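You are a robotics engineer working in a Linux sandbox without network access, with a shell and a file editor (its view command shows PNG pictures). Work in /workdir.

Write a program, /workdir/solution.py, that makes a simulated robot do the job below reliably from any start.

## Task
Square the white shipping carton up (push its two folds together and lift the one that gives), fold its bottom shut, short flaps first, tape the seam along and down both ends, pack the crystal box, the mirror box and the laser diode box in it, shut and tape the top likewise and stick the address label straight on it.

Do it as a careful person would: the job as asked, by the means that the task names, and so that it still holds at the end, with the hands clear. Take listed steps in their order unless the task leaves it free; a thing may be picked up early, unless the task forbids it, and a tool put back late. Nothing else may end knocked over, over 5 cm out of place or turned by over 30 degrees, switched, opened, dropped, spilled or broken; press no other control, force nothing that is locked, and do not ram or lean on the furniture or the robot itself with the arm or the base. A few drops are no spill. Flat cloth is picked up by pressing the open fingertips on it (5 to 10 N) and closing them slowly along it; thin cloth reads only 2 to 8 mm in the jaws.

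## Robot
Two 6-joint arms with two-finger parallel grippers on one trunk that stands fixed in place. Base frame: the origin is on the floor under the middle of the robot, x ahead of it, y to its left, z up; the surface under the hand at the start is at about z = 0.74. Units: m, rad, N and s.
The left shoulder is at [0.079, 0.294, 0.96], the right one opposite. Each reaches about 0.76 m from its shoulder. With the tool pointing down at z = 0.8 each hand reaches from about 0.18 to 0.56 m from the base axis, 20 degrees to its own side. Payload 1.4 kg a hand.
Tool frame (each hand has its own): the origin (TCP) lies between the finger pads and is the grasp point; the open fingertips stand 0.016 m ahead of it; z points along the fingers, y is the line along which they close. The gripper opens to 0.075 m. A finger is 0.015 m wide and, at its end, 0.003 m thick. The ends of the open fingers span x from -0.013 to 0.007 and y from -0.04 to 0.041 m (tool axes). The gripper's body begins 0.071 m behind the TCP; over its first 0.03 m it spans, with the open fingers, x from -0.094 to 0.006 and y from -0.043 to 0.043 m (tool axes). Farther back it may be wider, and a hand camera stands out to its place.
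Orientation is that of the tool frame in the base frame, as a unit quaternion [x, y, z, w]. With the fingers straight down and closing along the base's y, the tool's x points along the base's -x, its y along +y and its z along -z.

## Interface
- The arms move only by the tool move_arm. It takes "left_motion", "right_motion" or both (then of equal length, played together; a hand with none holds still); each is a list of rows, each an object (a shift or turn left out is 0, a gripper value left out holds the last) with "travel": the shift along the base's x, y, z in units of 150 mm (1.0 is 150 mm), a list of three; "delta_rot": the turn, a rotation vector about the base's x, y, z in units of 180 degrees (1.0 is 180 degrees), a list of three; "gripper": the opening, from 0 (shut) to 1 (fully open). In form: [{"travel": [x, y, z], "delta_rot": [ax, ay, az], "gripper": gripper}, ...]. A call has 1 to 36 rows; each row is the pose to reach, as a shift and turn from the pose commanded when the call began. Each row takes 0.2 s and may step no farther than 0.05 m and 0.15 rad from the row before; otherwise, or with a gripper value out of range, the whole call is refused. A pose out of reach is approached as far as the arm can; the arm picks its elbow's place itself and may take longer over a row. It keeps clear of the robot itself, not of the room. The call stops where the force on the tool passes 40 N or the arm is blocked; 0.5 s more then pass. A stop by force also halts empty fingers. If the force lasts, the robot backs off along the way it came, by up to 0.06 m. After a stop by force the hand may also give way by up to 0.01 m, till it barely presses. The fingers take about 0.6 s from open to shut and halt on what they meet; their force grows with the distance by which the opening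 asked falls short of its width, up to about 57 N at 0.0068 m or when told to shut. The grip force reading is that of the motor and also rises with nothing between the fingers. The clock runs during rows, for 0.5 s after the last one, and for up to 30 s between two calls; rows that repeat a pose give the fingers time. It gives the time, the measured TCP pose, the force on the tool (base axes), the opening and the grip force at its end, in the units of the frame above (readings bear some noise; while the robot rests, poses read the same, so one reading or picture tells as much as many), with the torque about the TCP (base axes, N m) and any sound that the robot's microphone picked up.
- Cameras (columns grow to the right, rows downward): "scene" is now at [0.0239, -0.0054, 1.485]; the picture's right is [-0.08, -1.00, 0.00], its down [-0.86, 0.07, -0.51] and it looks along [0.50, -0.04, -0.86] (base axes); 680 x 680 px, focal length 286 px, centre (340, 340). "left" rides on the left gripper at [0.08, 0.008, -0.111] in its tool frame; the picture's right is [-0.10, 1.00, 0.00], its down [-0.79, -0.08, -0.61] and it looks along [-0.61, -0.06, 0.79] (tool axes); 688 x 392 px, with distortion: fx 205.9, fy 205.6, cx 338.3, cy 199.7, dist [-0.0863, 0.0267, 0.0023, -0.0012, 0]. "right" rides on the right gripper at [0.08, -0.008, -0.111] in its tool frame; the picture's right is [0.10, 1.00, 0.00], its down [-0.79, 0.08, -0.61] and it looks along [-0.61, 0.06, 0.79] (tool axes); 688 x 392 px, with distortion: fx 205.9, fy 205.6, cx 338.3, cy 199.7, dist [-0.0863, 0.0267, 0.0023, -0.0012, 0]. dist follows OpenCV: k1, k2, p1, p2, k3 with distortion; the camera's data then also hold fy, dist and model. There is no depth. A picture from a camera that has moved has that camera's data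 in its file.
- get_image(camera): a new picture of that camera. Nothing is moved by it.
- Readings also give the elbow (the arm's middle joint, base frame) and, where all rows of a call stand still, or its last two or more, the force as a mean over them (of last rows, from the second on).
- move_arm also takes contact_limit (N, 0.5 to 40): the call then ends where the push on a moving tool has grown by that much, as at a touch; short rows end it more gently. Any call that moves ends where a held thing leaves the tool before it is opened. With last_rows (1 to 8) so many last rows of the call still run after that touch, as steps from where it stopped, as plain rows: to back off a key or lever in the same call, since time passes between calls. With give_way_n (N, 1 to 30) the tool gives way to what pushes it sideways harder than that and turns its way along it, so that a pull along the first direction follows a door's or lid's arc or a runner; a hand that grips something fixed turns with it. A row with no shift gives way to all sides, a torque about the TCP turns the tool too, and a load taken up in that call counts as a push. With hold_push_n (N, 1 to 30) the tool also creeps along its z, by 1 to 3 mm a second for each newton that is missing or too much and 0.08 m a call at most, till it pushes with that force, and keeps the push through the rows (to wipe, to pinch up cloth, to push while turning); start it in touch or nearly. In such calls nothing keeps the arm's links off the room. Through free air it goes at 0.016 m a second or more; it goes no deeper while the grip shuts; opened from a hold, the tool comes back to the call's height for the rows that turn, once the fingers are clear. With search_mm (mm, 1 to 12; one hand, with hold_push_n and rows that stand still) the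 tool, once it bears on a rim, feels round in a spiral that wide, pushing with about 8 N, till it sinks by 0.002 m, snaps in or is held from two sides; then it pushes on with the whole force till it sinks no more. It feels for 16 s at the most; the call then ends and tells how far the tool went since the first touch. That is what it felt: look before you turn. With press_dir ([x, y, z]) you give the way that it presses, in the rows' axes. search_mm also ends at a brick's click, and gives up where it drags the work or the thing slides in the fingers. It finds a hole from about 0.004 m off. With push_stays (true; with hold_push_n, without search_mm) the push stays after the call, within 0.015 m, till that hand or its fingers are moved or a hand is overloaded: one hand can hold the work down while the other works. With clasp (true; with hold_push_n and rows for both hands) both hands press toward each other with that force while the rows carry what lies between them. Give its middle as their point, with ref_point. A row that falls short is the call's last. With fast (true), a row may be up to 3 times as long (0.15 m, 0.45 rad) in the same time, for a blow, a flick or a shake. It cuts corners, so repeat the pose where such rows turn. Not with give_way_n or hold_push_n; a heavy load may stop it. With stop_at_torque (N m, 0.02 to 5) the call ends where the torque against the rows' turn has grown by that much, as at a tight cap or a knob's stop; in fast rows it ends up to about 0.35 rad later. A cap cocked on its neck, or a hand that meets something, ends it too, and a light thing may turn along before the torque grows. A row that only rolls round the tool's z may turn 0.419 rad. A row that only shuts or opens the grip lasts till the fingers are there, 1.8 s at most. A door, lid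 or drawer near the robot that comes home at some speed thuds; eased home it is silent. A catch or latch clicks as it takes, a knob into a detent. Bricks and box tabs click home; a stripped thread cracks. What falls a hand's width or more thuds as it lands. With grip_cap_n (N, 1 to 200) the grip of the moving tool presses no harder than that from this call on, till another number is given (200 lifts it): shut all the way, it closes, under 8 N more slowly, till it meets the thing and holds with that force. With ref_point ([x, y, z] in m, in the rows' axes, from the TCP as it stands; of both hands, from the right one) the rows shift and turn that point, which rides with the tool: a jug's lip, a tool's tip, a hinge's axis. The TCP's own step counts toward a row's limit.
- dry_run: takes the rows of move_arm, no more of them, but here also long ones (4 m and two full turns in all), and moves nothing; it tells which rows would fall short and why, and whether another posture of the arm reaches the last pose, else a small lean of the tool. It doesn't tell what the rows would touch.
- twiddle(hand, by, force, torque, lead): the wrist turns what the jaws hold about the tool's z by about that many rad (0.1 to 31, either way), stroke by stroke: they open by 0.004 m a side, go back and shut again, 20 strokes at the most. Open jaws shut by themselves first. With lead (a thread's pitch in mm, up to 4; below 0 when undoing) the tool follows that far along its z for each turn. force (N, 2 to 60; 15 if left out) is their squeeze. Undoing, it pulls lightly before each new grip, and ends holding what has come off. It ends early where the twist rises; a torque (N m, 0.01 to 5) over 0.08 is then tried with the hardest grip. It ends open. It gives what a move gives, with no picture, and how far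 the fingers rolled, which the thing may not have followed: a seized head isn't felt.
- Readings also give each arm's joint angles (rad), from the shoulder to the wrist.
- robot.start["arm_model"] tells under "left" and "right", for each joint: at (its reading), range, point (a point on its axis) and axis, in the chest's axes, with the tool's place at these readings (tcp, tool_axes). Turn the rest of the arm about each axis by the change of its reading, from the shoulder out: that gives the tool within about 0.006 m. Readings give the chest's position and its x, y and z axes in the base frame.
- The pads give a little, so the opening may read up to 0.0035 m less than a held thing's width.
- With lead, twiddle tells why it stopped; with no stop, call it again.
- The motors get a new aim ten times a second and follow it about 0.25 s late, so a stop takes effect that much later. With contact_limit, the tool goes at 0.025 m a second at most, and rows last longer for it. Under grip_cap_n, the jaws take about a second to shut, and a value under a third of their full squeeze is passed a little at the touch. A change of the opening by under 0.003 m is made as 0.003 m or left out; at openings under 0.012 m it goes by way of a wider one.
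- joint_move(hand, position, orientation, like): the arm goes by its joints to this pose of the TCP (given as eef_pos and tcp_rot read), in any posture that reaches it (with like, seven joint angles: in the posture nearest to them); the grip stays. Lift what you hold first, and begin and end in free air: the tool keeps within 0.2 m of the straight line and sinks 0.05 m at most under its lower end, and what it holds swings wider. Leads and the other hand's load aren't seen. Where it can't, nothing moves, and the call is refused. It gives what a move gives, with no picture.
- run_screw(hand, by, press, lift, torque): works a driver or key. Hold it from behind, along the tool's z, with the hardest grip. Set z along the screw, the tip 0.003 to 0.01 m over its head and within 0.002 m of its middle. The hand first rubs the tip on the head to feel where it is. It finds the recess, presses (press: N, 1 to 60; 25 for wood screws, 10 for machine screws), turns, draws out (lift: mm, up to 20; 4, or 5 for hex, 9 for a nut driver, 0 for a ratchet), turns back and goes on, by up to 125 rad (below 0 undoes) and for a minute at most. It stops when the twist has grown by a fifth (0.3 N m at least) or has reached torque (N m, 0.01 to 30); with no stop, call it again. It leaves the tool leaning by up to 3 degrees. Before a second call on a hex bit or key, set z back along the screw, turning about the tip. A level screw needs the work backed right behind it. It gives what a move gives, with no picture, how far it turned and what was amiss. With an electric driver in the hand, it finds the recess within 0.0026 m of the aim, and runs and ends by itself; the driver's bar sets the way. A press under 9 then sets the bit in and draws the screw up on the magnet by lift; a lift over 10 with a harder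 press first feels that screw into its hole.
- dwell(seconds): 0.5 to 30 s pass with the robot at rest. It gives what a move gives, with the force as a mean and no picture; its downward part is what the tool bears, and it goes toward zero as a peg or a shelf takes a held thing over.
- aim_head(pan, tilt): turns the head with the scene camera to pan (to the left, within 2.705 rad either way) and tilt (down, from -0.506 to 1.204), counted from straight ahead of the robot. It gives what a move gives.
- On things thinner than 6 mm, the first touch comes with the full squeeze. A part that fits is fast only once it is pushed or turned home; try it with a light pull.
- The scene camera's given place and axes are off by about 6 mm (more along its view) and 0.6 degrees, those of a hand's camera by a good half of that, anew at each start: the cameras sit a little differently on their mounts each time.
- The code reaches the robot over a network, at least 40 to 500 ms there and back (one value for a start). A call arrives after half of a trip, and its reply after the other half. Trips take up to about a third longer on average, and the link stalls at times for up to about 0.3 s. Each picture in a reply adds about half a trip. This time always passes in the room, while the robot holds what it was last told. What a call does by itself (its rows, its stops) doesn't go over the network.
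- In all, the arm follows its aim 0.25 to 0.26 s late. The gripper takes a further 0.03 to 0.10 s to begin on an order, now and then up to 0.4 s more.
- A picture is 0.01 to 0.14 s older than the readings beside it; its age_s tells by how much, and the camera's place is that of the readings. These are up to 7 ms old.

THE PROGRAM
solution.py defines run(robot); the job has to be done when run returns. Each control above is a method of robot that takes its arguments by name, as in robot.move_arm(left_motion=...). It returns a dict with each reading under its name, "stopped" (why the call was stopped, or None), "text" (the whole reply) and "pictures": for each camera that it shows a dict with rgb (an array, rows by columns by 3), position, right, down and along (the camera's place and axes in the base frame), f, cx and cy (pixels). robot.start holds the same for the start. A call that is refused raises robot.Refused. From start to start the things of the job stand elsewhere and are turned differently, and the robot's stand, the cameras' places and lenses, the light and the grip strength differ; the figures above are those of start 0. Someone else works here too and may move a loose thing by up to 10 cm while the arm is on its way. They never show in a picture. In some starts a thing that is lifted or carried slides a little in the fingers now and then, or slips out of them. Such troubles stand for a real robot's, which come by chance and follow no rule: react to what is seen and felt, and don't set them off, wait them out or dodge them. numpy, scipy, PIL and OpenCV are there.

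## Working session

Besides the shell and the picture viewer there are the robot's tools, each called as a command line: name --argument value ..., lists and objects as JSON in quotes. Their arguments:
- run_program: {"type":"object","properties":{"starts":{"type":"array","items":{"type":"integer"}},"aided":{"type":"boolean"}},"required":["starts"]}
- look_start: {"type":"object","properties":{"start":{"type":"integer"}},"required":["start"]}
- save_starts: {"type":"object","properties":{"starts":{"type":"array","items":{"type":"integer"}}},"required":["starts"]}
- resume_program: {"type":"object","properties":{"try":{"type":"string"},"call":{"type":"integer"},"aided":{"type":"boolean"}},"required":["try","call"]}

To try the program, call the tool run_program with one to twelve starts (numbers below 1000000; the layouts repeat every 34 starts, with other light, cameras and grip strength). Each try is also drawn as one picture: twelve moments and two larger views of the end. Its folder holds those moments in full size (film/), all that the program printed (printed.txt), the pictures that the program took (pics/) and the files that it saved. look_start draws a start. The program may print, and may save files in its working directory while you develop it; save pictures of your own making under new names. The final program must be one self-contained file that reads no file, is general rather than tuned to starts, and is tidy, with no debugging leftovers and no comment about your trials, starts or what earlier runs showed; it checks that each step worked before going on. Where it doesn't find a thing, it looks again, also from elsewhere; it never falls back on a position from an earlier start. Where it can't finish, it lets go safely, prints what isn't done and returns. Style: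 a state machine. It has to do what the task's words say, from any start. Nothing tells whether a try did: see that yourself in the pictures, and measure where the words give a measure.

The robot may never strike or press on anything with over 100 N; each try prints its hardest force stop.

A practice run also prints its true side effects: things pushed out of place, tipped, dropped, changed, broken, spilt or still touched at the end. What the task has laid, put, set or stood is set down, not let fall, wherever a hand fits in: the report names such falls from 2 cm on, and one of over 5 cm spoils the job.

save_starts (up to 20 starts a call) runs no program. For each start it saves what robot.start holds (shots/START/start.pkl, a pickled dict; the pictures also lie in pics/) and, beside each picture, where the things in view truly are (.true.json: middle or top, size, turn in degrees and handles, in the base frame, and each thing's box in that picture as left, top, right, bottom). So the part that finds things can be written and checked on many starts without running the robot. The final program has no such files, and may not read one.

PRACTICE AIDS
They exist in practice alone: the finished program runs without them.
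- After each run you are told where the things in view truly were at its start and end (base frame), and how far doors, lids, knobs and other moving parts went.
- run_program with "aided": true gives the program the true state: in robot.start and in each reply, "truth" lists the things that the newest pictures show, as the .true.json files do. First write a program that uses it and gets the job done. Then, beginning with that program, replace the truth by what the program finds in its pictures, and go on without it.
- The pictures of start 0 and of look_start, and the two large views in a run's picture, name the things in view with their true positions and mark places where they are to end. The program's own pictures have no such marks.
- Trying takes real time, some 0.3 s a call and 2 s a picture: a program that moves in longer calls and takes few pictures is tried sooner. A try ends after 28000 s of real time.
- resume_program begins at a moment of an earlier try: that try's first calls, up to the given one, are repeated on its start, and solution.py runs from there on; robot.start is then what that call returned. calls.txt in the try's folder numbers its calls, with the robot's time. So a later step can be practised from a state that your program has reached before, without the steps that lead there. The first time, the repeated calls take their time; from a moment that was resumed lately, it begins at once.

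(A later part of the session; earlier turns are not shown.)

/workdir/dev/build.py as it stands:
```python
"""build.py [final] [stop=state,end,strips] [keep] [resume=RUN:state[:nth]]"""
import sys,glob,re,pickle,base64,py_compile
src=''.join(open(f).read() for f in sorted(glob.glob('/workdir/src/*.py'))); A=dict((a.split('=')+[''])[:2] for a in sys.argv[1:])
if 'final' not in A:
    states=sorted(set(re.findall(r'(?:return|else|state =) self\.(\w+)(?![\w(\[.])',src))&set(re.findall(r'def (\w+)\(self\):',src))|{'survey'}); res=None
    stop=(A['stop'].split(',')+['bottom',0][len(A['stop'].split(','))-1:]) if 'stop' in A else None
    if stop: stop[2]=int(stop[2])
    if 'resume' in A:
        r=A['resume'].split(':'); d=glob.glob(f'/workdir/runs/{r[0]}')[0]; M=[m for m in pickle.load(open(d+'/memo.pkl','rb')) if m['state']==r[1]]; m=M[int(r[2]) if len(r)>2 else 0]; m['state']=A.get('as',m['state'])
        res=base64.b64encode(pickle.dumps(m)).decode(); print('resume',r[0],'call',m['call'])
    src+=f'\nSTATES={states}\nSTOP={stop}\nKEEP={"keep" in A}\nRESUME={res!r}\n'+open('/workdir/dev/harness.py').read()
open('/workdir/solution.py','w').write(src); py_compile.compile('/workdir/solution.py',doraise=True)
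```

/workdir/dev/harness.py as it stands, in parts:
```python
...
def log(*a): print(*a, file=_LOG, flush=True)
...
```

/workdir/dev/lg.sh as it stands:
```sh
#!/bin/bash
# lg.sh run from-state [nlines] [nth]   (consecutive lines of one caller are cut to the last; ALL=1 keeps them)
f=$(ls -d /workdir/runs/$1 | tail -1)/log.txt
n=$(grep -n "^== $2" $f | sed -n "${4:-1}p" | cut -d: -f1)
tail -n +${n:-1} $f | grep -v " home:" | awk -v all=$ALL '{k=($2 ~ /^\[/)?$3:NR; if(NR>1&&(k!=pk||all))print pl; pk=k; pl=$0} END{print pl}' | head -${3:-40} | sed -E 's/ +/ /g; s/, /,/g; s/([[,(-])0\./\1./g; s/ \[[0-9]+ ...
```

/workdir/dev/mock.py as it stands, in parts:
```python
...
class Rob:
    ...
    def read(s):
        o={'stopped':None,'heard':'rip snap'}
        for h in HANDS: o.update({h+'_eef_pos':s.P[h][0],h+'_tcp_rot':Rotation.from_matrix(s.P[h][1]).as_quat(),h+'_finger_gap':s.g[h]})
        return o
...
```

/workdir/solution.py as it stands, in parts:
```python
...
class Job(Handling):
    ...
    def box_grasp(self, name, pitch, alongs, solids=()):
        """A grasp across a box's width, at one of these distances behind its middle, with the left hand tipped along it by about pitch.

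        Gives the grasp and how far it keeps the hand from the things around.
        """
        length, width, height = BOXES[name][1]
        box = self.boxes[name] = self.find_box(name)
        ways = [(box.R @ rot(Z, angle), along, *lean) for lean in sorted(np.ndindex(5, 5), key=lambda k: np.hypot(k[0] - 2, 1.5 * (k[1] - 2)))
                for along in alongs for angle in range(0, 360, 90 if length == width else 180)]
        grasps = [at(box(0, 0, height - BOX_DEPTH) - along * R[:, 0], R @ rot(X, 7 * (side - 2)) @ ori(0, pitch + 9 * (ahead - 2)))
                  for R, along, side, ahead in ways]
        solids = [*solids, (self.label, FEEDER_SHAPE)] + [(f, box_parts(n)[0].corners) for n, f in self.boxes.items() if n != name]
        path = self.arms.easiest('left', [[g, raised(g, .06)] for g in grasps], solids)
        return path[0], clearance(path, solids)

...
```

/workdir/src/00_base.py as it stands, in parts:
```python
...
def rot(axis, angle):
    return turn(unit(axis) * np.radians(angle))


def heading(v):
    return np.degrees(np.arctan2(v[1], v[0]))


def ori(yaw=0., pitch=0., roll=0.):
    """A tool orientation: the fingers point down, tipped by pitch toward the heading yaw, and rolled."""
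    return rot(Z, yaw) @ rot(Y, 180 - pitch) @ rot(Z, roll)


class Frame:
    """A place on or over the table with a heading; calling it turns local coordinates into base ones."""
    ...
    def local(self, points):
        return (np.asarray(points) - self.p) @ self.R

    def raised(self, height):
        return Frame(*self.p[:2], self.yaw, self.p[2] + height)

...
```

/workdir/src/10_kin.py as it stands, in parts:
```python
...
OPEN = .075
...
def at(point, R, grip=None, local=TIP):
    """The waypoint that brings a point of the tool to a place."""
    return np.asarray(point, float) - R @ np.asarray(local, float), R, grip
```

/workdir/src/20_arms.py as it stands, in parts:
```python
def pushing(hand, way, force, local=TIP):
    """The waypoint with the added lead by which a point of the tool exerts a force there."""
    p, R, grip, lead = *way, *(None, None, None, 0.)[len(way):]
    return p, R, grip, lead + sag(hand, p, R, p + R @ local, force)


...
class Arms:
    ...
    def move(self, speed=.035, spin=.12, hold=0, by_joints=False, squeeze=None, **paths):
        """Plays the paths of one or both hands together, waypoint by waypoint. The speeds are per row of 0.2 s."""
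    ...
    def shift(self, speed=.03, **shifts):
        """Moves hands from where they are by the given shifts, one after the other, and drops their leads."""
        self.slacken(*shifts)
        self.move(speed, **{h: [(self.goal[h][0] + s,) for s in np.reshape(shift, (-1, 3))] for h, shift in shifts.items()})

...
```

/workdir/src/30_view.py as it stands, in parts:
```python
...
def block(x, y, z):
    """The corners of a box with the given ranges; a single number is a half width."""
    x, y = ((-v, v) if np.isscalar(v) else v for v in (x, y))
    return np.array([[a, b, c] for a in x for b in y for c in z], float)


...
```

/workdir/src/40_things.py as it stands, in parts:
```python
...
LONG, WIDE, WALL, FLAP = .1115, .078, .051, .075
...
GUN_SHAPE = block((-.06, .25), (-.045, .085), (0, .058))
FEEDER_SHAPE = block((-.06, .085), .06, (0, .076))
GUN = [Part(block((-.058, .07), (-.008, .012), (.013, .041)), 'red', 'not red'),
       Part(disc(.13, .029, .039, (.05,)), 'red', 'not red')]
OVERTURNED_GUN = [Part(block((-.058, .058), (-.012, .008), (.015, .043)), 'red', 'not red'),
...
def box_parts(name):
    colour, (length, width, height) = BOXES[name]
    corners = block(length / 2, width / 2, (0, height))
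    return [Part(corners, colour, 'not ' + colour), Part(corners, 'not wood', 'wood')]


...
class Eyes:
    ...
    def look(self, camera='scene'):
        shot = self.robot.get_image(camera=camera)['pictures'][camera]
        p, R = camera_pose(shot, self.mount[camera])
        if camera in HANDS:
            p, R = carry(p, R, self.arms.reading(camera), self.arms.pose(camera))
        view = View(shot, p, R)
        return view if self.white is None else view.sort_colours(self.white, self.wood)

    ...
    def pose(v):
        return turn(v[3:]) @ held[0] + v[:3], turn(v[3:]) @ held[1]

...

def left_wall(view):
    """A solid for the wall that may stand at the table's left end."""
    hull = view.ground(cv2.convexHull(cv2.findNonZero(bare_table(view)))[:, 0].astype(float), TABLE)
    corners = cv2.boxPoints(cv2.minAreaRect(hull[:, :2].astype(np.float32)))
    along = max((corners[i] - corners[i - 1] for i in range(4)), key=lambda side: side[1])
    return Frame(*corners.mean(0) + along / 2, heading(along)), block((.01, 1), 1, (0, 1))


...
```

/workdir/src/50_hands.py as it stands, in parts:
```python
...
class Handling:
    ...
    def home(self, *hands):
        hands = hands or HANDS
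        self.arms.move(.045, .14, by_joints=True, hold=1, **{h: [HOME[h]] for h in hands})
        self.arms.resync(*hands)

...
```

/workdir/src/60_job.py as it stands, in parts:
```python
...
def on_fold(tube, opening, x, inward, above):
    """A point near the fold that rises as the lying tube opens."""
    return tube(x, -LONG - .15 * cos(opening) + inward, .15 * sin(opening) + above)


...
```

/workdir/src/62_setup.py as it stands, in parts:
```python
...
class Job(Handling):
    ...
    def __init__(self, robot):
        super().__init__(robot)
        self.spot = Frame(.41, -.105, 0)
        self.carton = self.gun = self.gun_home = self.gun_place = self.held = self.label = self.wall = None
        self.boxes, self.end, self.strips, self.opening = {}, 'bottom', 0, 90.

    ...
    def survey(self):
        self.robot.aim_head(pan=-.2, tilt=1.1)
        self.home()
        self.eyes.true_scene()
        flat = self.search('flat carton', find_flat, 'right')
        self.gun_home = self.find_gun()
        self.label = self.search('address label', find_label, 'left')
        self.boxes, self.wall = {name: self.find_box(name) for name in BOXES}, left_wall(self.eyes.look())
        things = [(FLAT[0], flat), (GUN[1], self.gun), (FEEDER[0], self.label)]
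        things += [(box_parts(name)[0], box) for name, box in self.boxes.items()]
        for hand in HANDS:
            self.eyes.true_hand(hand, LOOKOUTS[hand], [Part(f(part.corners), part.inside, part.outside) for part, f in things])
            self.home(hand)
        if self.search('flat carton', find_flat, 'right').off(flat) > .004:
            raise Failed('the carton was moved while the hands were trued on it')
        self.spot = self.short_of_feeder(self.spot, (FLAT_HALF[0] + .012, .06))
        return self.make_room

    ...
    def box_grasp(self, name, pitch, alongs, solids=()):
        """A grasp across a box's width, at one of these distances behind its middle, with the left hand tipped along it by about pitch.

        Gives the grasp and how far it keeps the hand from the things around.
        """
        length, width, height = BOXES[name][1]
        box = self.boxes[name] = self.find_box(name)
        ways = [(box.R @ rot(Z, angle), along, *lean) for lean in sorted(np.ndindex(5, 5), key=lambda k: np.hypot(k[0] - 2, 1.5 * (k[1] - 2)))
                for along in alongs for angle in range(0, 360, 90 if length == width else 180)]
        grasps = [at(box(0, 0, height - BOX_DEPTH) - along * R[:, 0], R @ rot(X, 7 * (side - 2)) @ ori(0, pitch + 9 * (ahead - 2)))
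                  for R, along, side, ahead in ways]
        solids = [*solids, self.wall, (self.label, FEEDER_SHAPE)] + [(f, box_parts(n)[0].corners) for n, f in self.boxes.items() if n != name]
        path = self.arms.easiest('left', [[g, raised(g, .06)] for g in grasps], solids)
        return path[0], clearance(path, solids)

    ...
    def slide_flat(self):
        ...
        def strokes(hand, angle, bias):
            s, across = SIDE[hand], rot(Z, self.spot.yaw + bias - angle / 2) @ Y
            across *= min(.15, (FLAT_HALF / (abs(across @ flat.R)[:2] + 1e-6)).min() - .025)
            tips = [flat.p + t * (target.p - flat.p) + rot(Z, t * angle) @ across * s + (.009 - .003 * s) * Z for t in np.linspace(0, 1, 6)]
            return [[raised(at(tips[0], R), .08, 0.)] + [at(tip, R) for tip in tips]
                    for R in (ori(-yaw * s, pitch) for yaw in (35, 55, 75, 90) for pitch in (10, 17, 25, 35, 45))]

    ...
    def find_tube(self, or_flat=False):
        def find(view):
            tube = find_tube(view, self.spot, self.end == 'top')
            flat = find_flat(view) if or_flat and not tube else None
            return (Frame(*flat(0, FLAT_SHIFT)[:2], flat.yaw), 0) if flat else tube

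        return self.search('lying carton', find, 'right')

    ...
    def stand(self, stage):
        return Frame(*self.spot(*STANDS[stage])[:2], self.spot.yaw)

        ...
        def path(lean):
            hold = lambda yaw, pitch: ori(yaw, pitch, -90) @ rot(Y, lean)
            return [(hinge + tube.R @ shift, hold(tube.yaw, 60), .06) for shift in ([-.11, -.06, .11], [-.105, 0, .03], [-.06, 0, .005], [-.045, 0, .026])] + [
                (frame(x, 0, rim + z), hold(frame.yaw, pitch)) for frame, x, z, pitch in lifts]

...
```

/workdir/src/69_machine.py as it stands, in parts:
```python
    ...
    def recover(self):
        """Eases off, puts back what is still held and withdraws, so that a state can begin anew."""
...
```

```bash
cd /workdir; python3 - <<'E'
import sys; sys.path.insert(0,'dev'); from ed import *
sub('''    """A solid for the wall that may stand at the table's left end."""''','''    """The table's left end, where a wall of the room may stand."""''')
sub("heading(along)), block((.01, 1), 1, (0, 1))","heading(along))")
sub("def left_wall(view)","def table_end(view)")
sub("left_wall(self.eyes.look())","table_end(self.eyes.look())")
sub("self.boxes, self.wall = {name","self.boxes, self.table_end = {name")
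sub("self.label = self.wall = None","self.label = self.table_end = None")
sub("""        solids = [*solids, self.wall, (self.label, FEEDER_SHAPE)] + [(f, box_parts(n)[0].corners) for n, f in self.boxes.items() if n != name]
""","""        solids = [*solids, (self.label, FEEDER_SHAPE)] + [(f, box_parts(n)[0].corners) for n, f in self.boxes.items() if n != name]
        solids += [(self.table_end, ROOM_WALL)] if self.table_end.local(box.p)[0] < 0 else []
""")
sub("FEEDER_SHAPE = block((-.06, .085), .06, (0, .076))\n","FEEDER_SHAPE = block((-.06, .085), .06, (0, .076))\nROOM_WALL = block((.01, 1), 1, (0, 1))\n")
E
sed -n '/    def slide_flat/,/    def shove_carton/p' src/62_setup.py | tail -n +20 | cut -c1-200;  sed -n '/    def square_up/,/    def check_standing/p' src/62_setup.py | cut -c1-200; grep -n "slide_flat:12[0-9][0-9]" runs/140_start70/log.txt | sed -n '3p;4p;5p;6p;14p;15p;16p;17p;25p;26p;27p' | cut -c1-150
```

```text
        paths = {h: arms.easiest(h, strokes(h, *plan)) for h in HANDS}
        arms.move(by_joints=True, **{h: path[:1] for h, path in paths.items()})
        arms.move(.025, **{h: [raised(path[1], .015)] for h, path in paths.items()})
        arms.move(.008, **{h: [pushing(h, path[1], -4 * Z)] for h, path in paths.items()})
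        arms.track(9., 2, .01, **{h: [(p + arms.pose(h)[0] - path[1][0], R) for p, R, _ in path[1:]] for h, path in paths.items()})
        arms.shift(.02, left=[.02 * Z, .08 * Z], right=[.02 * Z, .08 * Z])
        self.home()
        return self.slide_flat

    # ------------------------------------------------------------ setting the carton up

    def find_tube(self, or_flat=False):
        def find(view):
            tube = find_tube(view, self.spot, self.end == 'top')
            flat = find_flat(view) if or_flat and not tube else None
            return (Frame(*flat(0, FLAT_SHIFT)[:2], flat.yaw), 0) if flat else tube

        return self.search('lying carton', find, 'right')

    def find_carton(self, flaps):
        """The standing carton's frame at the height of its upper hinges."""
        loose = flaps.endswith('up') and self.end == 'bottom'
        self.carton, self.opening = self.search('carton', lambda view: find_carton(view, self.carton, RIM[self.end], flaps, loose), 'right')
        return self.carton.raised(RIM[self.end])

    def follow_carton(self, flaps):
        """The standing carton's frame after the hands, which now hide much of it, may have pushed it along its seam."""
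        view, parts = self.eyes.look(), standing_parts(RIM[self.end], flaps)
        pose, share = max((fit([(view, parts, lambda v: Frame(*v))], [*self.carton(0, y)[:2], self.carton.yaw], [.006, .015, 2], (8, 6, 4, 2.5))
                           for y in (0, .02)), key=lambda fitted: fitted[1])
        log('    follow', np.round(pose, 3), share)
        if share > .15:
            self.carton = Frame(*pose)
        return self.carton.raised(RIM[self.end])

    def stand(self, stage):
        return Frame(*self.spot(*STANDS[stage])[:2], self.spot.yaw)

    def carton_at(self, stage, flaps, within=.025):
        """Finds the standing carton, and brings it onto its stand with square corners if it is not so."""
        stand = self.stand(stage)
        for attempt in range(4):
            rim = self.find_carton(flaps)
            if stands_at(rim, stand, within * (1 + attempt / 2)) and 84 - attempt < self.opening < 96 + attempt:
                return rim
            (self.shove_carton if flaps == 'shut' else self.draw_carton)(rim, stand.raised(RIM[self.end]))
            self.home()
            self.carton = stand
        raise Failed('the carton does not come to its stand')

    def draw_carton(self, rim, target):
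        """Pinches both long flaps and draws the carton along by them; a loose one is drawn past square, since it springs back."""
        apart, opening = np.clip(.03 + .0015 * (rim.yaw - target.yaw), .03, .085), 93 if self.end == 'bottom' else 90

        def pinches(frame, opening, x, z, pitch, grip):
            return {h: [(frame(x - s * WIDE * sin(opening), s * (WIDE * cos(opening) + apart), z), frame.R @ ori(0, pitch, 90 * s) @ rot(Y, -25), grip)]
                    for h, s in SIDE.items()}

        arms = self.arms
        arms.move(by_joints=True, **pinches(rim, self.opening, -.008, .12, 18, .06))
        arms.move(.015, **pinches(rim, self.opening, -.005, .06, 11, .06))
        arms.move(hold=1, **pinches(rim, self.opening, -.005, .06, 11, .02))
        arms.move(hold=4, squeeze=20, **pinches(rim, self.opening, -.005, .06, 11, 0.))
        arms.move(.006, .04, hold=2, **pinches(target, opening, -.002, .06, 11, 0.))
        arms.move(hold=3, squeeze=200, **pinches(target, opening, -.002, .06, 11, .05))
        arms.move(.02, **pinches(target, opening, -.008, .12, 18, .05))

    def shove_carton(self, rim, target):
    def square_up(self):
        """Pushes the folds together and lifts the right one, which gives; then swings one finger over the tube's top."""
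        arms, (tube, start) = self.arms, self.find_tube(or_flat=True)

        def stop(z, force=0.):
            way = at(tube(-.015, LONG - .004, z), tube.R @ rot(X, -34) @ ori(0, 30), 0.)
            return pushing('left', way, tube.R @ [0, -force, -1])

        def lift(opening, inward, above, x=-.035, tilt=0, swing=-90):
            R = tube.R @ rot(Z, swing) @ rot(X, tilt) @ ori(0, np.interp(opening, (20, 60), (12, 0)))
            return at(on_fold(tube, opening, x, inward, above), R, OPEN, [.007, -OPEN / 2, .016])

        tube = Frame(*tube(0, .012)[:2], tube.yaw)
        arms.move(by_joints=True, left=[stop(.1)], right=[lift(start, -.03, .12)])
        arms.move(.018, left=[stop(.015)], right=[lift(start, -.027, .015)])
        arms.move(.006, hold=1, left=[stop(-.004)], right=[lift(start, -.027, -.003 - start * .0003)])
        if arms.miss('right') > .018:
            raise Failed('something is in the way beside the fold')
        floor = arms.pose('left')[0][2] - stop(0)[0][2]
        for most in (17, 19.5):
            arms.move(.006, left=[stop(floor)], right=[lift(start, .018, -.002 - start * .0003)])
            for force, opening in () if start else ((6, 12), (most, 12), (7, 18)):
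                arms.move(.01, hold=1, left=[stop(floor, .85 * force)], right=[pushing('right', lift(opening, 0, -.003), force * tube.R[:, 1])])
            arms.move(.008, left=[stop(floor, 2)], right=[lift(max(start, 35), .018, -.009), lift(max(start, 50), .015, -.012)])
            if (arms.goal['right'][0] - arms.pose('right')[0]) @ tube.R[:, 1] < .035:
                break
        else:
            arms.move(.01, left=[stop(floor)], right=[lift(start, .01, 0), lift(start, -.02, 0)])
            raise Failed('the fold did not give')
        arms.move(.008, left=[stop(floor, 1)], right=[lift(a, .015, -.002 - a * .0002) for a in (70, 85)])
        arms.move(.015, .1, right=[lift(85, .015, -.016, -.015, 27)] + [lift(87, .015, -.016, -.015, 27, a) for a in (-60, -30, 0)])
        self.press_top(tube, 88, .07)
        arms.shift(.02, left=[[0, .015, .035], [-.02, .1, .15]])
        self.overfold(tube, .07)
        return self.check_square

    def press_top(self, tube, opening, inward):
        self.arms.move(.005, hold=1, right=[pushing('right', on_top(tube, opening, inward), tube.R @ [0, 2, -8], LEFT_TIP)])

    def overfold(self, tube, inward):
        """Drags the tube's top past square, since it springs back."""
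        arms = self.arms
        arms.move(.008, hold=5, right=[pushing('right', on_top(tube, a, inward), tube.R @ [0, 3, -8], LEFT_TIP) for a in (100, 110, 120, 130, 136)])
        arms.rest(8)
        arms.move(.01, right=[raised(on_top(tube, a, inward), z) for a, z in ((130, .004), (120, .008), (110, .012), (102, .03))])
        arms.shift(right=[tube.R @ [-.03, -.1, .04]])
        self.home()

    def check_square(self):
        if is_flat(self.eyes.look(), self.spot):
            return self.slide_flat
        tube, opening = self.find_tube()
        if not 55 < opening < 88:
            return self.square_up if opening < 70 else self.stand_up
        self.arms.move(by_joints=True, right=[raised(on_top(tube, opening, .05), .06, OPEN)])
        self.arms.move(.015, right=[raised(on_top(tube, opening, .05), .005)])
        self.press_top(tube, opening, .05)
        self.overfold(tube, .05)
        return self.check_square

    def stand_up(self):
        """Pinches the upper long flap on the near side and draws the lying carton up onto its far end."""
        arms, (tube, opening) = self.arms, self.find_tube()
        rim, place = RIM[self.end], self.stand('bottom' if self.end == 'bottom' else 'packing')
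        hinge, pivot = tube(-WALL, -.15 * cos(opening), 2 * WIDE - .002), Frame(*tube(tube.local(place.p) * X)[:2], tube.yaw)
        lifts = [(pivot, -.06, max(.055, .2 - rim), 40), (pivot, -.02, .115, 15), (pivot, .045, .088, 14), (place, .066, .06, 12), (place, .066, .12, 22)]

        def path(lean):
            hold = lambda yaw, pitch: ori(yaw, pitch, -90) @ rot(Y, lean)
            return [(hinge + tube.R @ shift, hold(tube.yaw, 60), .06) for shift in ([-.11, -.06, .11], [-.105, 0, .03], [-.06, 0, .005], [-.045, 0, .026])] + [
                (frame(x, 0, rim + z), hold(frame.yaw, pitch)) for frame, x, z, pitch in lifts]

        ways = arms.easiest('right', [path(lean) for lean in (-20, -30, -10)])
        arms.move(by_joints=True, right=ways[:1])
        arms.move(.02, right=ways[1:3])
        arms.move(.008, hold=3, squeeze=200, right=[(*ways[3][:2], 0.)])
        arms.move(.015, .06, right=ways[4:6])
        arms.move(.01, .06, right=ways[6:7])
        arms.move(.006, .06, right=ways[7:8])
        arms.fingers('right', .04)
        arms.move(.02, right=ways[8:])
        self.home('right')
        self.carton = place
        return self.check_standing

    def check_standing(self):
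72:  80 [123] slide_flat:1259 l e[1,1,12] a0 F[1,-2,-7] g0 m21 LAG47 r e[-4,1,-2] a1 F[0,0,-4] g0 m50   | C[0.448, -0.299, 0.742] y-132 t0 w2
73:  81 [124] slide_flat:1260 l e[0,0,1] a0 F[0,0,-4] g0 m20 r e[0,0,0] a0 F[0,0,-4] g0 m51   | C[0.448, -0.299, 0.742] y-132 t0 w2
74:  82 [125] slide_flat:1260 l e[3,-4,0] a1 F[0,1,-4] g0 m45 r e[3,-3,0] a1 F[0,0,-4] g0 m56   | C[0.429, -0.267, 0.742] y-132 t0 w2
75:  83 [127] slide_flat:1260 l e[0,-1,0] a1 F[0,1,-4] g0 m42 r e[0,-1,-1] a0 F[0,0,-4] g0 m60   | C[0.405, -0.229, 0.742] y-132 t0 w2
87:  94 [143] slide_flat:1257 l e[0,3,1] a1 F[0,0,-1] g0 m44 r e[1,-1,1] a1 F[0,0,-1] g0 m14   | C[0.334, -0.117, 0.742] y-133 t0 w2
88:  95 [144] slide_flat:1258 l e[1,0,3] a1 F[0,0,-1] g0 m45 r e[1,-1,2] a0 F[0,0,-3] g0 m7   | C[0.334, -0.117, 0.742] y-133 t0 w2
89:  96 [146] slide_flat:1259 l e[-2,3,4] a1 F[0,0,-6] g0 m45 r e[-5,1,-2] a1 F[0,0,-1] g0 m7   | C[0.334, -0.117, 0.742] y-133 t0 w2
90:  97 [146] slide_flat:1260 l e[0,0,0] a0 F[0,0,-4] g0 m44 r e[-2,0,-1] a0 F[0,0,-2] g0 m4   | C[0.334, -0.117, 0.742] y-133 t0 w2
98:  105 [155] slide_flat:1261 l e[1,3,-3] a1 F[0,0,1] g0 m12 r e[-2,0,-2] a0 F[0,0,2] g0 m42   | C[0.287, -0.112, 0.742] y-122 t0 w2
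99:  106 [159] home:849<slide_flat:1262 l e[2,-1,0] a1 F[0,0,0] g0 m11 r e[1,1,-2] a0 F[0,0,1] g0 m11   | C[0.287, -0.112, 0.742] y-122 t0 w2
104:  110 [164] slide_flat:1257 l e[0,2,1] a0 F[0,0,-1] g0 m12 r e[-1,0,0] a1 F[0,0,0] g0 m13   | C[0.287, -0.112, 0.742] y-122 t0 w2
```

```bash
cd /workdir; python3 - <<'E'
import sys; sys.path.insert(0,'dev'); from ed import *
sub("across * s + (.009 - .003 * s) * Z for t","across * s + .006 * Z for t")
sub("arms.move(.025, **{h: [raised(path[1], .015)] for h, path in paths.items()})","arms.move(.025, **{h: [raised(path[1], .02)] for h, path in paths.items()})")
E
for k in 1 3; do ALL=1 dev/lg.sh '140_start108' 'square_up' 19 $k | grep -v ODD | cut -c1-150; done; ALL=1 dev/lg.sh '140_start66' 'square_up' 14 1 | grep -v ODD | cut -c1-250
```

```text
== square_up bottom call 93 t 139 | C[.423,-.093,.742] y-91 rz0.744 w2
 ? find_tube False None T(.423,-.093,-1.0)
 ? find_flat (.422,-.166,-.1) T(.423,-.093,-1.0)
 95 :1347 l e[-3,6,-5] F[1,-1,-2] g0 r e[-2,0,1] F[0,0,0] g75 | C[.423,-.093,.742] y-91 rz0.744 w2
 96 :1348 l e[-5,5,-4] F[1,-2,-2] g0 r e[1,0,2] F[0,0,-1] g75 | C[.423,-.093,.742] y-91 rz0.744 w2
 97 :1349 l e[-5,6,5] F[6,-9,-13] g0 r e[2,0,3] F[0,0,-2] g75 | C[.423,-.093,.742] y-91 rz0.744 w2
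 98 :1354 l e[-5,6,0] F[4,-5,-8] g0 r e[1,-14,-1] F[0,2,1] g75 | C[.424,-.079,.743] y-91 rz0.744 w2
 99 :1356 l e[-6,4,2] F[4,-10,-8] g0 r e[1,4,-1] F[0,6,1] g75 | C[.424,-.078,.752] y-91 t4 rz0.768 w2
 100 :1356 l e[-5,1,4] F[3,-20,-7] g0 LAG101 r e[6,11,7] a5 F[0,17,-3] g75 LAG105 | C[.426,-.077,.755] y-90 t6 rz0.775 w2
 101 :1356 l e[-5,4,2] F[3,-11,-7] g0 r e[4,3,1] F[0,7,0] g75 LAG46 | C[.425,-.078,.757] y-90 t7 rz0.782 w2
 102 :1357 l e[-5,5,1] F[3,-7,-7] g0 r e[0,-43,-2] a10 F[0,7,-1] g75 | C[.423,-.074,.774] y-91 t16 rz0.827 w2
 103 :1354 l e[-5,6,0] F[3,-5,-7] g0 r e[2,-15,2] F[0,2,-1] g75 | C[.424,-.079,.743] y-91 t1 rz0.746 w2
 104 :1356 l e[-5,4,2] F[3,-10,-7] g0 r e[0,4,-2] F[0,6,1] g75 | C[.424,-.079,.751] y-91 t4 rz0.768 w2
 105 :1356 l e[-5,0,4] F[3,-22,-6] g0 LAG115 r e[9,12,10] a7 F[0,19,-4] g75 LAG120 | C[.427,-.077,.756] y-90 t6 rz0.777 w2
 106 :1356 l e[-5,4,2] F[3,-11,-7] g0 r e[3,3,1] F[0,7,0] g75 | C[.425,-.078,.757] y-91 t7 rz0.782 w2
 107 :1357 l e[-5,5,1] F[3,-7,-7] g0 r e[1,-43,-2] a10 F[0,7,-1] g75 | C[.423,-.074,.773] y-91 t16 rz0.827 w2
 108 :1361 l e[-5,6,0] F[3,-5,-7] g0 r e[-2,1,1] F[0,0,-1] g75 | C[.424,-.079,.742] y-91 rz0.744 w2
!! square_up Failed('the fold did not give')
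 109 :897 r e[0,0,0] F[0,0,0] g75 | C[.424,-.079,.742] y-91 rz0.744 w2
== square_up bottom call 143 t 244 | C[.426,-.094,.742] y-89 rz0.744 w2
 ? find_tube False None T(.426,-.094,1.0)
 ? find_flat (.426,-.167,.9) T(.426,-.094,1.0)
 145 :1347 l e[-4,5,-4] F[1,-1,-2] g0 r e[-1,-3,1] F[0,1,0] g75 | C[.426,-.094,.742] y-89 rz0.744 w2
 146 :1348 l e[-4,5,-4] F[1,-1,-2] g0 r e[1,0,3] F[0,0,-2] g75 | C[.426,-.094,.742] y-89 rz0.744 w2
 147 :1349 l e[-6,5,5] F[6,-8,-13] g0 r e[2,0,2] F[0,0,-1] g75 | C[.426,-.094,.742] y-89 rz0.744 w2
 148 :1354 l e[-6,5,0] F[4,-5,-8] g0 r e[1,-15,-1] F[0,2,1] g75 | C[.426,-.08,.742] y-90 rz0.744 w2
 149 :1356 l e[-6,3,1] F[3,-10,-7] g0 r e[-2,4,-2] F[0,6,1] g75 | C[.426,-.08,.751] y-90 t5 rz0.769 w2
 150 :1356 l e[-5,1,3] F[3,-20,-6] g0 LAG103 r e[3,14,9] a6 F[0,16,-4] g75 LAG103 | C[.428,-.079,.742] y-89 t1 rz0.766 w18
 151 :1356 l e[-3,3,1] F[2,-10,-5] g0 r e[2,7,0] F[0,6,0] g75 | C[.429,-.08,.742] y-90 t1 rz0.769 w20
 152 :1357 l e[-2,4,1] F[2,-5,-5] g0 r e[1,-21,-4] a5 F[0,3,1] g75 | C[.429,-.081,.742] y-90 t1 rz0.797 w46
 153 :1363 l e[-2,4,0] F[2,-4,-5] g0 r e[4,-12,1] F[0,2,-1] g75 | C[.429,-.083,.743] y-90 t1 rz0.819 w88
 154 :1364 r e[1,-7,-1] F[0,2,-1] g75 | C[.431,-.082,.744] y-89 t1 rz0.822 w91
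 155 :1371 r e[0,-3,-2] F[0,1,-8] g75 | C[.432,-.082,.743] y-89 rz0.819 w89
 156 :1366 l e[-2,0,-4] F[-1,1,2] g0 | C[.431,-.082,.742] y-89 rz0.819 w88
 157 :1376 r e[0,-2,0] F[0,2,-8] g74 | C[.431,-.077,.742] y-89 rz0.798 w135
 159 :1378 r e[0,0,-2] F[0,0,1] g75 | C[.43,-.075,.742] y-90 rz0.819 w93
 160 :1379 r e[0,1,-1] F[0,0,1] g75 | C[.43,-.075,.742] y-90 rz0.819 w92
== check_square bottom call 161 t 300 | C[.43,-.075,.742] y-90 rz0.819 w92
== square_up bottom call 107 t 156 | C[.419,-.098,.742] y-90 rz0.744 w2
 ? find_tube False None T(.419,-.098,.0)
 ? find_flat (.420,-.171,.9) T(.419,-.098,.0)
 109 :1347 l e[-4,6,-4] F[1,-2,-3] g0 r e[0,2,0] F[0,0,0] g75 | C[.419,-.098,.742] y-90 rz0.744 w2
 110 :1348 l e[-4,6,-5] F[1,-1,-2] g0 r e[1,0,4] F[0,0,-2] g75 | C[.419,-.098,.742] y-90 rz0.744 w2
 111 :1349 l e[-5,5,6] F[6,-8,-13] g0 r e[1,0,3] F[0,0,-1] g75 | C[.419,-.098,.742] y-90 rz0.744 w2
 112 :1354 l e[-3,4,1] F[2,-3,-6] g0 r e[3,-17,2] F[0,3,-1] g75 | C[.421,-.086,.742] y-90 rz0.744 w2
 113 :1356 l e[-3,2,2] F[2,-9,-5] g0 r e[1,2,0] F[0,6,0] g75 | C[.421,-.086,.75] y-90 t4 rz0.767 w2
 114 :1356 l e[0,0,0] F[0,0,0] g0 r e[0,0,0] F[0,0,0] g75 stopped in row 9 (left hand): the force on the tool passed its limit at 40 N (the readings are from after the st
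!! square_up Failed('the arm was stopped (stopped in row 9 (left hand): the force on the tool passed its limit at 40 N (the readings are from after the stop); the command
 115 :897 r e[-2,9,1] F[0,-1,0] g75 | C[.416,-.13,.742] y-89 rz0.744 w2
 116 :900 r e[-2,10,1] F[0,-1,0] g75 | C[.416,-.13,.742] y-89 rz0.744 w2
```

```bash
cd /workdir; cat > src/68_exp.py <<'E'

    def exp(self):
        arms = self.arms
        w = lambda: 180 - _T['white shipping carton back wall']['now']
        for tilt, down, rise, pitch, above in ((-34, 0, 12, 12, -.003), (-22, 0, 12, 12, -.003), (-10, 0, 12, 12, -.003), (-34, .004, 12, 12, -.003), (-34, 0, 4, 12, -.003),
                                               (-34, 0, 12, 0, -.003), (-34, 0, 12, 24, -.003), (-34, 0, 25, 12, -.003), (-34, 0, 12, 12, -.003)):
            self.home()
            tube, start = self.find_tube(or_flat=True)
            def stop(z, force=0.):
                way = at(tube(-.015, LONG - .004, z), tube.R @ rot(X, tilt) @ ori(0, 30), 0.)
                return pushing('left', way, tube.R @ [0, -force, -1])
            def lift(opening, inward, above, x=-.035):
                R = tube.R @ rot(Z, -90) @ ori(0, pitch)
                return at(on_fold(tube, opening, x, inward, above), R, OPEN, [.007, -OPEN / 2, .016])
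            tube = Frame(*tube(0, .006)[:2], tube.yaw)
            try:
                arms.move(by_joints=True, left=[stop(.1)], right=[lift(0, -.03, .12)])
                arms.move(.018, left=[stop(.015)], right=[lift(0, -.027, .015)])
                arms.move(.006, hold=1, left=[stop(-.004)], right=[lift(0, -.027, -.003)])
                floor = arms.pose('left')[0][2] - stop(0)[0][2] + down
                arms.move(.006, left=[stop(floor)], right=[lift(0, .018, -.002)])
                out = []
                for force in (6, 9, 11, 13, 15, 17):
                    arms.move(.01, hold=1, left=[stop(floor, .85 * force)], right=[pushing('right', lift(rise, 0, above), force * tube.R[:, 1])])
                    out.append((force, round(w()), _T['white shipping carton']['tilt'], round(float(np.linalg.norm(arms.last['left_wrist_force'])))))
                    if w() > 5: break
                log('RES', tilt, down, rise, pitch, out)
                arms.move(.01, left=[stop(floor)], right=[lift(0, .01, 0), lift(0, -.02, 0)])
                arms.shift(.02, left=[[0, .01, .05]], right=[.05 * Z])
            except Failed as e:
                log('RES', tilt, down, rise, pitch, 'failed', out); self.recover()
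        return None
E
python3 dev/build.py resume=140_start108:square_up as=exp
```

```text
resume 140_start108 call 93
```

resume_program --try "140_start108" --call 93 --aided true

```text
start 108: the program ran to its end; ended at 152 s after 7 calls; force stops 0; side effects: pk carton is still touched; pk carton back is still touched; picture: runs/141_start108/film.png
truly, at the start (base frame, m): crystal box middle [0.383, 0.244, 0.757], turned 105.0 degrees; white shipping carton inside top [0.448, -0.06, 0.818], turned -97.0 degrees; mirror box middle [0.393, 0.116, 0.757], turned -168.0 degrees; laser diode box middle [0.306, 0.132, 0.755], turned -134.0 degrees; address label middle [0.58, 0.163, 0.815], turned -103.0 degrees; white shipping carton front bottom flap middle [0.405, -0.054, 0.742], turned to 0.0 degrees (shut 90.0, open 0.0); white shipping carton left bottom flap middle [0.413, -0.02, 0.748], turned to 0.0 degrees (shut 90.0, open 0.0); white shipping carton back bottom flap middle [0.386, -0.203, 0.751], turned to 0.0 degrees (shut 90.0, open 0.0); white shipping carton left wall middle [0.497, -0.031, 0.748], turned to 2.0 degrees (shut 90.0, open 0.0); white shipping carton back wall middle [0.474, -0.214, 0.751], turned to 178.0 degrees (shut 90.0, open 0.0); label feeder middle [0.605, 0.157, 0.777], turned -103.0 degrees; white shipping carton left top flap middle [0.581, -0.041, 0.748], turned to 0.0 degrees (shut 90.0, open 0.0); white shipping carton front top flap middle [0.581, -0.077, 0.742], turned to 0.0 degrees (shut 90.0, open 0.0); white shipping carton back top flap middle [0.562, -0.225, 0.751], turned to 0.0 degrees (shut 90.0, open 0.0)
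truly, at the end (base frame, m): crystal box middle [0.383, 0.244, 0.757], turned 105.0 degrees; white shipping carton inside top [0.378, -0.078, 0.828], turned -91.0 degrees; mirror box middle [0.431, 0.144, 0.757], turned 158.0 degrees; laser diode box middle [0.483, 0.346, 0.755], turned -108.0 degrees; address label middle [0.58, 0.163, 0.815], turned -103.0 degrees; white shipping carton left wall middle [0.423, -0.049, 0.755], turned to 2.0 degrees (shut 90.0, open 0.0); white shipping carton left bottom flap middle [0.339, -0.048, 0.755], turned to 0.4 degrees (shut 90.0, open 0.0); white shipping carton back wall middle [0.421, -0.233, 0.773], turned to 178.0 degrees (shut 90.0, open 0.0); white shipping carton front bottom flap middle [0.334, -0.083, 0.752], turned to -0.0 degrees (shut 90.0, open 0.0); white shipping carton back top flap middle [0.51, -0.234, 0.773], turned to 0.1 degrees (shut 90.0, open 0.0); white shipping carton left top flap middle [0.508, -0.05, 0.755], turned to 0.0 degrees (shut 90.0, open 0.0); white shipping carton back bottom flap middle [0.332, -0.232, 0.773], turned to 0.0 degrees (shut 90.0, open 0.0); white shipping carton front top flap middle [0.512, -0.086, 0.752], turned to 0.2 degrees (shut 90.0, open 0.0); red tape gun middle [0.385, -0.557, 0.769], turned -110.0 degrees; label feeder middle [0.605, 0.157, 0.777], turned -103.0 degrees; leaflet middle [0.8, -0.244, 0.873], turned -87.0 degrees
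truly, parts that move: white shipping carton front bottom flap turns from 90 (shut) to 0 (open) degrees: 0 at the start, 0 to 0 on the way, -0 at the end; white shipping carton left bottom flap turns from 90 (shut) to 0 (open) degrees: 0 at the start, 0 to 0.4 on the way, 0.4 at the end; white shipping carton back bottom flap turns from 90 (shut) to 0 (open) degrees: 0 at the start, 0 to 0 on the way, 0 at the end; white shipping carton left wall turns from 90 (shut) to 0 (open) degrees: 2 at the start, 2 to 2 on the way, 2 at the end; white shipping carton back wall turns from 90 (shut) to 0 (open) degrees: 178 at the start, 178 to 178 on the way, 178 at the end; white shipping carton left top flap turns from 90 (shut) to 0 (open) degrees: 0 at the start, 0 to 0 on the way, 0 at the end; white shipping carton front top flap turns from 90 (shut) to 0 (open) degrees: 0 at the start, 0 to 0.2 on the way, 0.2 at the end; white shipping carton back top flap turns from 90 (shut) to 0 (open) degrees: 0 at the start, 0 to 0.1 on the way, 0.1 at the end
Traceback (most recent call last):
  File "solution.py", line 1959, in run
    try: j.run()
         ~~~~~^^
  File "solution.py", line 1847, in run
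    state = state()
  File "solution.py", line 1818, in exp
    out.append((force, round(w()), _T['white shipping carton']['tilt'], round(float(np.linalg.norm(arms.last['left_wrist_force'])))))
                                   ~~^^^^^^^^^^^^^^^^^^^^^^^^^
KeyError: 'white shipping carton'
```

```bash
cd /workdir; grep "RES\|find_flat\|Error" runs/141_start108/log.txt | cut -c1-170
```

```text
  ? find_flat (0.422,-0.166,-0.1) 
KeyError: 'white shipping carton'
```

```bash
cd /workdir; sed -i "s/_T\['white shipping carton'\]\['tilt'\]/_T.get('white shipping carton', {}).get('tilt')/" src/68_exp.py; python3 dev/build.py resume=140_start108:square_up as=exp
```

```text
resume 140_start108 call 93
```

resume_program --try "140_start108" --call 93 --aided true

```text
start 108: the program ran to its end; ended at 308 s after 85 calls; force stops 0; side effects: none; picture: runs/142_start108/film.png
truly, at the start (base frame, m): crystal box middle [0.383, 0.244, 0.757], turned 105.0 degrees; white shipping carton inside top [0.448, -0.06, 0.818], turned -97.0 degrees; mirror box middle [0.393, 0.116, 0.757], turned -168.0 degrees; laser diode box middle [0.306, 0.132, 0.755], turned -134.0 degrees; address label middle [0.58, 0.163, 0.815], turned -103.0 degrees; white shipping carton front bottom flap middle [0.405, -0.054, 0.742], turned to 0.0 degrees (shut 90.0, open 0.0); white shipping carton left bottom flap middle [0.413, -0.02, 0.748], turned to 0.0 degrees (shut 90.0, open 0.0); white shipping carton back bottom flap middle [0.386, -0.203, 0.751], turned to 0.0 degrees (shut 90.0, open 0.0); white shipping carton left wall middle [0.497, -0.031, 0.748], turned to 2.0 degrees (shut 90.0, open 0.0); white shipping carton back wall middle [0.474, -0.214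, 0.751], turned to 178.0 degrees (shut 90.0, open 0.0); label feeder middle [0.605, 0.157, 0.777], turned -103.0 degrees; white shipping carton left top flap middle [0.581, -0.041, 0.748], turned to 0.0 degrees (shut 90.0, open 0.0); white shipping carton front top flap middle [0.581, -0.077, 0.742], turned to 0.0 degrees (shut 90.0, open 0.0); white shipping carton back top flap middle [0.562, -0.225, 0.751], turned to 0.0 degrees (shut 90.0, open 0.0)
truly, at the end (base frame, m): white shipping carton middle [0.432, -0.037, 0.742], turned -92.0 degrees; crystal box middle [0.383, 0.244, 0.757], turned 105.0 degrees; white shipping carton inside top [0.387, -0.035, 0.818], turned -92.0 degrees; mirror box middle [0.431, 0.144, 0.757], turned 158.0 degrees; laser diode box middle [0.483, 0.346, 0.755], turned -108.0 degrees; address label middle [0.58, 0.163, 0.815], turned -103.0 degrees; white shipping carton left wall middle [0.433, -0.001, 0.749], turned to 2.8 degrees (shut 90.0, open 0.0); white shipping carton left bottom flap middle [0.348, 0.001, 0.749], turned to -0.3 degrees (shut 90.0, open 0.0); white shipping carton back wall middle [0.427, -0.186, 0.753], turned to 177.2 degrees (shut 90.0, open 0.0); white shipping carton front bottom flap middle [0.343, -0.034, 0.742], turned to 0.7 degrees (shut 90.0, open 0.0); white shipping carton left top flap middle [0.518, -0.004, 0.749], turned to 0.0 degrees (shut 90.0, open 0.0); white shipping carton back top flap middle [0.516, -0.189, 0.753], turned to 0.1 degrees (shut 90.0, open 0.0); white shipping carton back bottom flap middle [0.338, -0.183, 0.753], turned to 0.0 degrees (shut 90.0, open 0.0); white shipping carton front top flap middle [0.52, -0.039, 0.742], turned to 0.2 degrees (shut 90.0, open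 0.0); label feeder middle [0.605, 0.157, 0.777], turned -103.0 degrees; red tape gun middle [0.385, -0.557, 0.769], turned -110.0 degrees
truly, parts that move: white shipping carton front bottom flap turns from 90 (shut) to 0 (open) degrees: 0 at the start, 0 to 1 on the way, 0.7 at the end; white shipping carton left bottom flap turns from 90 (shut) to 0 (open) degrees: 0 at the start, -0.3 to 0.4 on the way, -0.3 at the end; white shipping carton back bottom flap turns from 90 (shut) to 0 (open) degrees: 0 at the start, 0 to 0 on the way, 0 at the end; white shipping carton left wall turns from 90 (shut) to 0 (open) degrees: 2 at the start, 2 to 16.5 on the way, 2.8 at the end; white shipping carton back wall turns from 90 (shut) to 0 (open) degrees: 178 at the start, 163.5 to 178 on the way, 177.2 at the end; white shipping carton left top flap turns from 90 (shut) to 0 (open) degrees: 0 at the start, 0 to 0 on the way, 0 at the end; white shipping carton front top flap turns from 90 (shut) to 0 (open) degrees: 0 at the start, 0 to 0.2 on the way, 0.2 at the end; white shipping carton back top flap turns from 90 (shut) to 0 (open) degrees: 0 at the start, 0 to 0.1 on the way, 0.1 at the end
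The job is at its end.
```

```bash
cd /workdir; grep "RES\|find_flat\|Error" runs/142_start108/log.txt | cut -c1-170
```

```text
  ? find_flat (0.422,-0.166,-0.1) T(0.423,-0.093,-1.0)
RES -34 0 12 12 [(6, 2, 5, 12), (9, 2, 5, 12), (11, 2, 5, 14), (13, 2, 6, 18), (15, 16, 1, 18)]
  ? find_flat (0.424,-0.160,-0.5) T(0.426,-0.086,-1.0)
RES -22 0 12 12 [(6, 7, 2, 10)]
  ? find_flat (0.425,-0.153,-0.7) T(0.426,-0.080,-1.0)
RES -10 0 12 12 [(6, 9, 2, 9)]
  ? find_flat (0.425,-0.149,-1.0) T(0.427,-0.075,-1.0)
RES -34 0.004 12 12 [(6, 8, 2, 10)]
  ? find_flat (0.426,-0.142,-1.1) T(0.428,-0.069,-2.0)
RES -34 0 4 12 [(6, 5, 0, 12)]
  ? find_flat (0.427,-0.135,-1.3) T(0.429,-0.062,-2.0)
RES -34 0 12 0 [(6, 6, 3, 10)]
  ? find_flat (0.427,-0.129,-1.2) T(0.430,-0.055,-2.0)
RES -34 0 12 24 [(6, 10, 1, 13)]
  ? find_flat (0.429,-0.122,-1.6) T(0.432,-0.048,-2.0)
RES -34 0 25 12 [(6, 16, 4, 10)]
  ? find_flat (0.430,-0.117,-1.4) T(0.433,-0.044,-2.0)
RES -34 0 12 12 [(6, 12, 1, 10)]
```

```bash
cd /workdir; python3 - <<'E'
s=open('src/68_exp.py').read()
a=s.index("        for tilt, down"); b=s.index("            self.home()")
s=s[:a]+"""        V = ((-22, 0, 12, 12, -.003), (-10, 0, 12, 12, -.003), (-34, .004, 12, 12, -.003), (-34, 0, 4, 12, -.003), (-34, 0, 12, 0, -.003), (-34, 0, 12, 24, -.003), (-34, 0, 25, 12, -.003), (-34, 0, 12, -12, -.003))
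        for top, (tilt, down, rise, pitch, above) in product((8, 11, 14), V):
"""+s[b:]
s=s.replace("(6, 9, 11, 13, 15, 17)","(6, top)").replace("tube(0, .006)","tube(0, .001)").replace("                arms.move(.01, left=[stop(floor)], right=[lift(0, .01, 0)","                if w() > 5: return None\n                arms.move(.01, left=[stop(floor)], right=[lift(0, .01, 0)")
open('src/68_exp.py','w').write(s)
E
python3 dev/build.py resume=140_start108:square_up as=exp
```

```text
resume 140_start108 call 93
```

resume_program --try "140_start108" --call 93 --aided true

```text
start 108: the program ran to its end; ended at 604 s after 228 calls; force stops 0; side effects: pk carton is still touched; pk carton right is still touched; picture: runs/143_start108/film.png
truly, at the start (base frame, m): crystal box middle [0.383, 0.244, 0.757], turned 105.0 degrees; white shipping carton inside top [0.448, -0.06, 0.818], turned -97.0 degrees; mirror box middle [0.393, 0.116, 0.757], turned -168.0 degrees; laser diode box middle [0.306, 0.132, 0.755], turned -134.0 degrees; address label middle [0.58, 0.163, 0.815], turned -103.0 degrees; white shipping carton front bottom flap middle [0.405, -0.054, 0.742], turned to 0.0 degrees (shut 90.0, open 0.0); white shipping carton left bottom flap middle [0.413, -0.02, 0.748], turned to 0.0 degrees (shut 90.0, open 0.0); white shipping carton back bottom flap middle [0.386, -0.203, 0.751], turned to 0.0 degrees (shut 90.0, open 0.0); white shipping carton left wall middle [0.497, -0.031, 0.748], turned to 2.0 degrees (shut 90.0, open 0.0); white shipping carton back wall middle [0.474, -0.214, 0.751], turned to 178.0 degrees (shut 90.0, open 0.0); label feeder middle [0.605, 0.157, 0.777], turned -103.0 degrees; white shipping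 carton left top flap middle [0.581, -0.041, 0.748], turned to 0.0 degrees (shut 90.0, open 0.0); white shipping carton front top flap middle [0.581, -0.077, 0.742], turned to 0.0 degrees (shut 90.0, open 0.0); white shipping carton back top flap middle [0.562, -0.225, 0.751], turned to 0.0 degrees (shut 90.0, open 0.0)
truly, at the end (base frame, m): white shipping carton middle [0.438, -0.018, 0.742], turned -97.0 degrees; crystal box middle [0.383, 0.244, 0.757], turned 105.0 degrees; white shipping carton inside top [0.393, -0.013, 0.819], turned -97.0 degrees; mirror box middle [0.439, 0.159, 0.757], turned 156.0 degrees; laser diode box middle [0.483, 0.346, 0.755], turned -108.0 degrees; address label middle [0.58, 0.163, 0.815], turned -103.0 degrees; white shipping carton left wall middle [0.443, 0.027, 0.783], turned to 29.6 degrees (shut 90.0, open 0.0); white shipping carton left bottom flap middle [0.359, 0.037, 0.782], turned to -0.2 degrees (shut 90.0, open 0.0); white shipping carton back wall middle [0.423, -0.148, 0.82], turned to 150.4 degrees (shut 90.0, open 0.0); white shipping carton right bottom flap middle [0.333, -0.184, 0.779], turned to -0.0 degrees (shut 90.0, open 0.0); white shipping carton front bottom flap middle [0.35, -0.008, 0.742], turned to 0.8 degrees (shut 90.0, open 0.0); white shipping carton left top flap middle [0.528, 0.017, 0.784], turned to -0.0 degrees (shut 90.0, open 0.0); white shipping carton back top flap middle [0.511, -0.158, 0.821], turned to 0.4 degrees (shut 90.0, open 0.0); white shipping carton back bottom flap middle [0.334, -0.138, 0.819], turned to 0.4 degrees (shut 90.0, open 0.0); white shipping carton front top flap middle [0.527, -0.029, 0.743], turned to 0.3 degrees (shut 90.0, open 0.0); label feeder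 middle [0.605, 0.157, 0.777], turned -103.0 degrees
truly, parts that move: white shipping carton front bottom flap turns from 90 (shut) to 0 (open) degrees: 0 at the start, 0 to 0.8 on the way, 0.8 at the end; white shipping carton left bottom flap turns from 90 (shut) to 0 (open) degrees: 0 at the start, -0.3 to 0.4 on the way, -0.2 at the end; white shipping carton back bottom flap turns from 90 (shut) to 0 (open) degrees: 0 at the start, 0 to 0.4 on the way, 0.4 at the end; white shipping carton left wall turns from 90 (shut) to 0 (open) degrees: 2 at the start, 2 to 29.6 on the way, 29.6 at the end; white shipping carton back wall turns from 90 (shut) to 0 (open) degrees: 178 at the start, 150.4 to 178 on the way, 150.4 at the end; white shipping carton left top flap turns from 90 (shut) to 0 (open) degrees: 0 at the start, 0 to 0.1 on the way, -0 at the end; white shipping carton front top flap turns from 90 (shut) to 0 (open) degrees: 0 at the start, 0 to 0.5 on the way, 0.3 at the end; white shipping carton back top flap turns from 90 (shut) to 0 (open) degrees: 0 at the start, 0 to 0.4 on the way, 0.4 at the end
The job is at its end.
```

```bash
cd /workdir; grep "RES\|Error" runs/143_start108/log.txt | cut -c1-170
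```

```text
RES -22 0 12 12 [(6, 2, 5, 10), (8, 2, 5, 12)]
RES -10 0 12 12 [(6, 2, 5, 8), (8, 2, 0, 3)]
RES -34 0.004 12 12 [(6, 2, 5, 7), (8, 2, 5, 11)]
RES -34 0 4 12 [(6, 2, 1, 11), (8, 2, 1, 12)]
RES -34 0 12 0 [(6, 2, 5, 12), (8, 2, 5, 16)]
RES -34 0 12 24 [(6, 2, 4, 12), (8, 2, 4, 13)]
RES -34 0 25 12 [(6, 2, 10, 12), (8, 2, 10, 13)]
RES -34 0 12 -12 [(6, 2, 5, 11), (8, 2, 5, 13)]
RES -22 0 12 12 [(6, 2, 4, 9), (11, 2, 5, 16)]
RES -10 0 12 12 [(6, 2, 0, 1), (11, 2, 0, 2)]
RES -34 0.004 12 12 [(6, 2, 4, 7), (11, 2, 5, 11)]
RES -34 0 4 12 [(6, 2, 1, 11), (11, 2, 1, 13)]
RES -34 0 12 0 [(6, 2, 4, 10), (11, 2, 5, 13)]
RES -34 0 12 24 [(6, 2, 4, 9), (11, 2, 4, 13)]
RES -34 0 25 12 [(6, 2, 10, 11), (11, 2, 10, 14)]
RES -34 0 12 -12 [(6, 2, 5, 11), (11, 2, 5, 11)]
RES -22 0 12 12 [(6, 2, 4, 9), (14, 2, 5, 14)]
RES -10 0 12 12 [(6, 2, 0, 1), (14, 2, 0, 2)]
RES -34 0.004 12 12 [(6, 2, 4, 7), (14, 2, 5, 14)]
RES -34 0 4 12 [(6, 2, 1, 8), (14, 2, 1, 16)]
RES -34 0 12 0 [(6, 2, 4, 8), (14, 2, 4, 14)]
RES -34 0 12 24 [(6, 2, 4, 9), (14, 2, 5, 17)]
RES -34 0 25 12 [(6, 2, 10, 9), (14, 30, 1, 14)]
```

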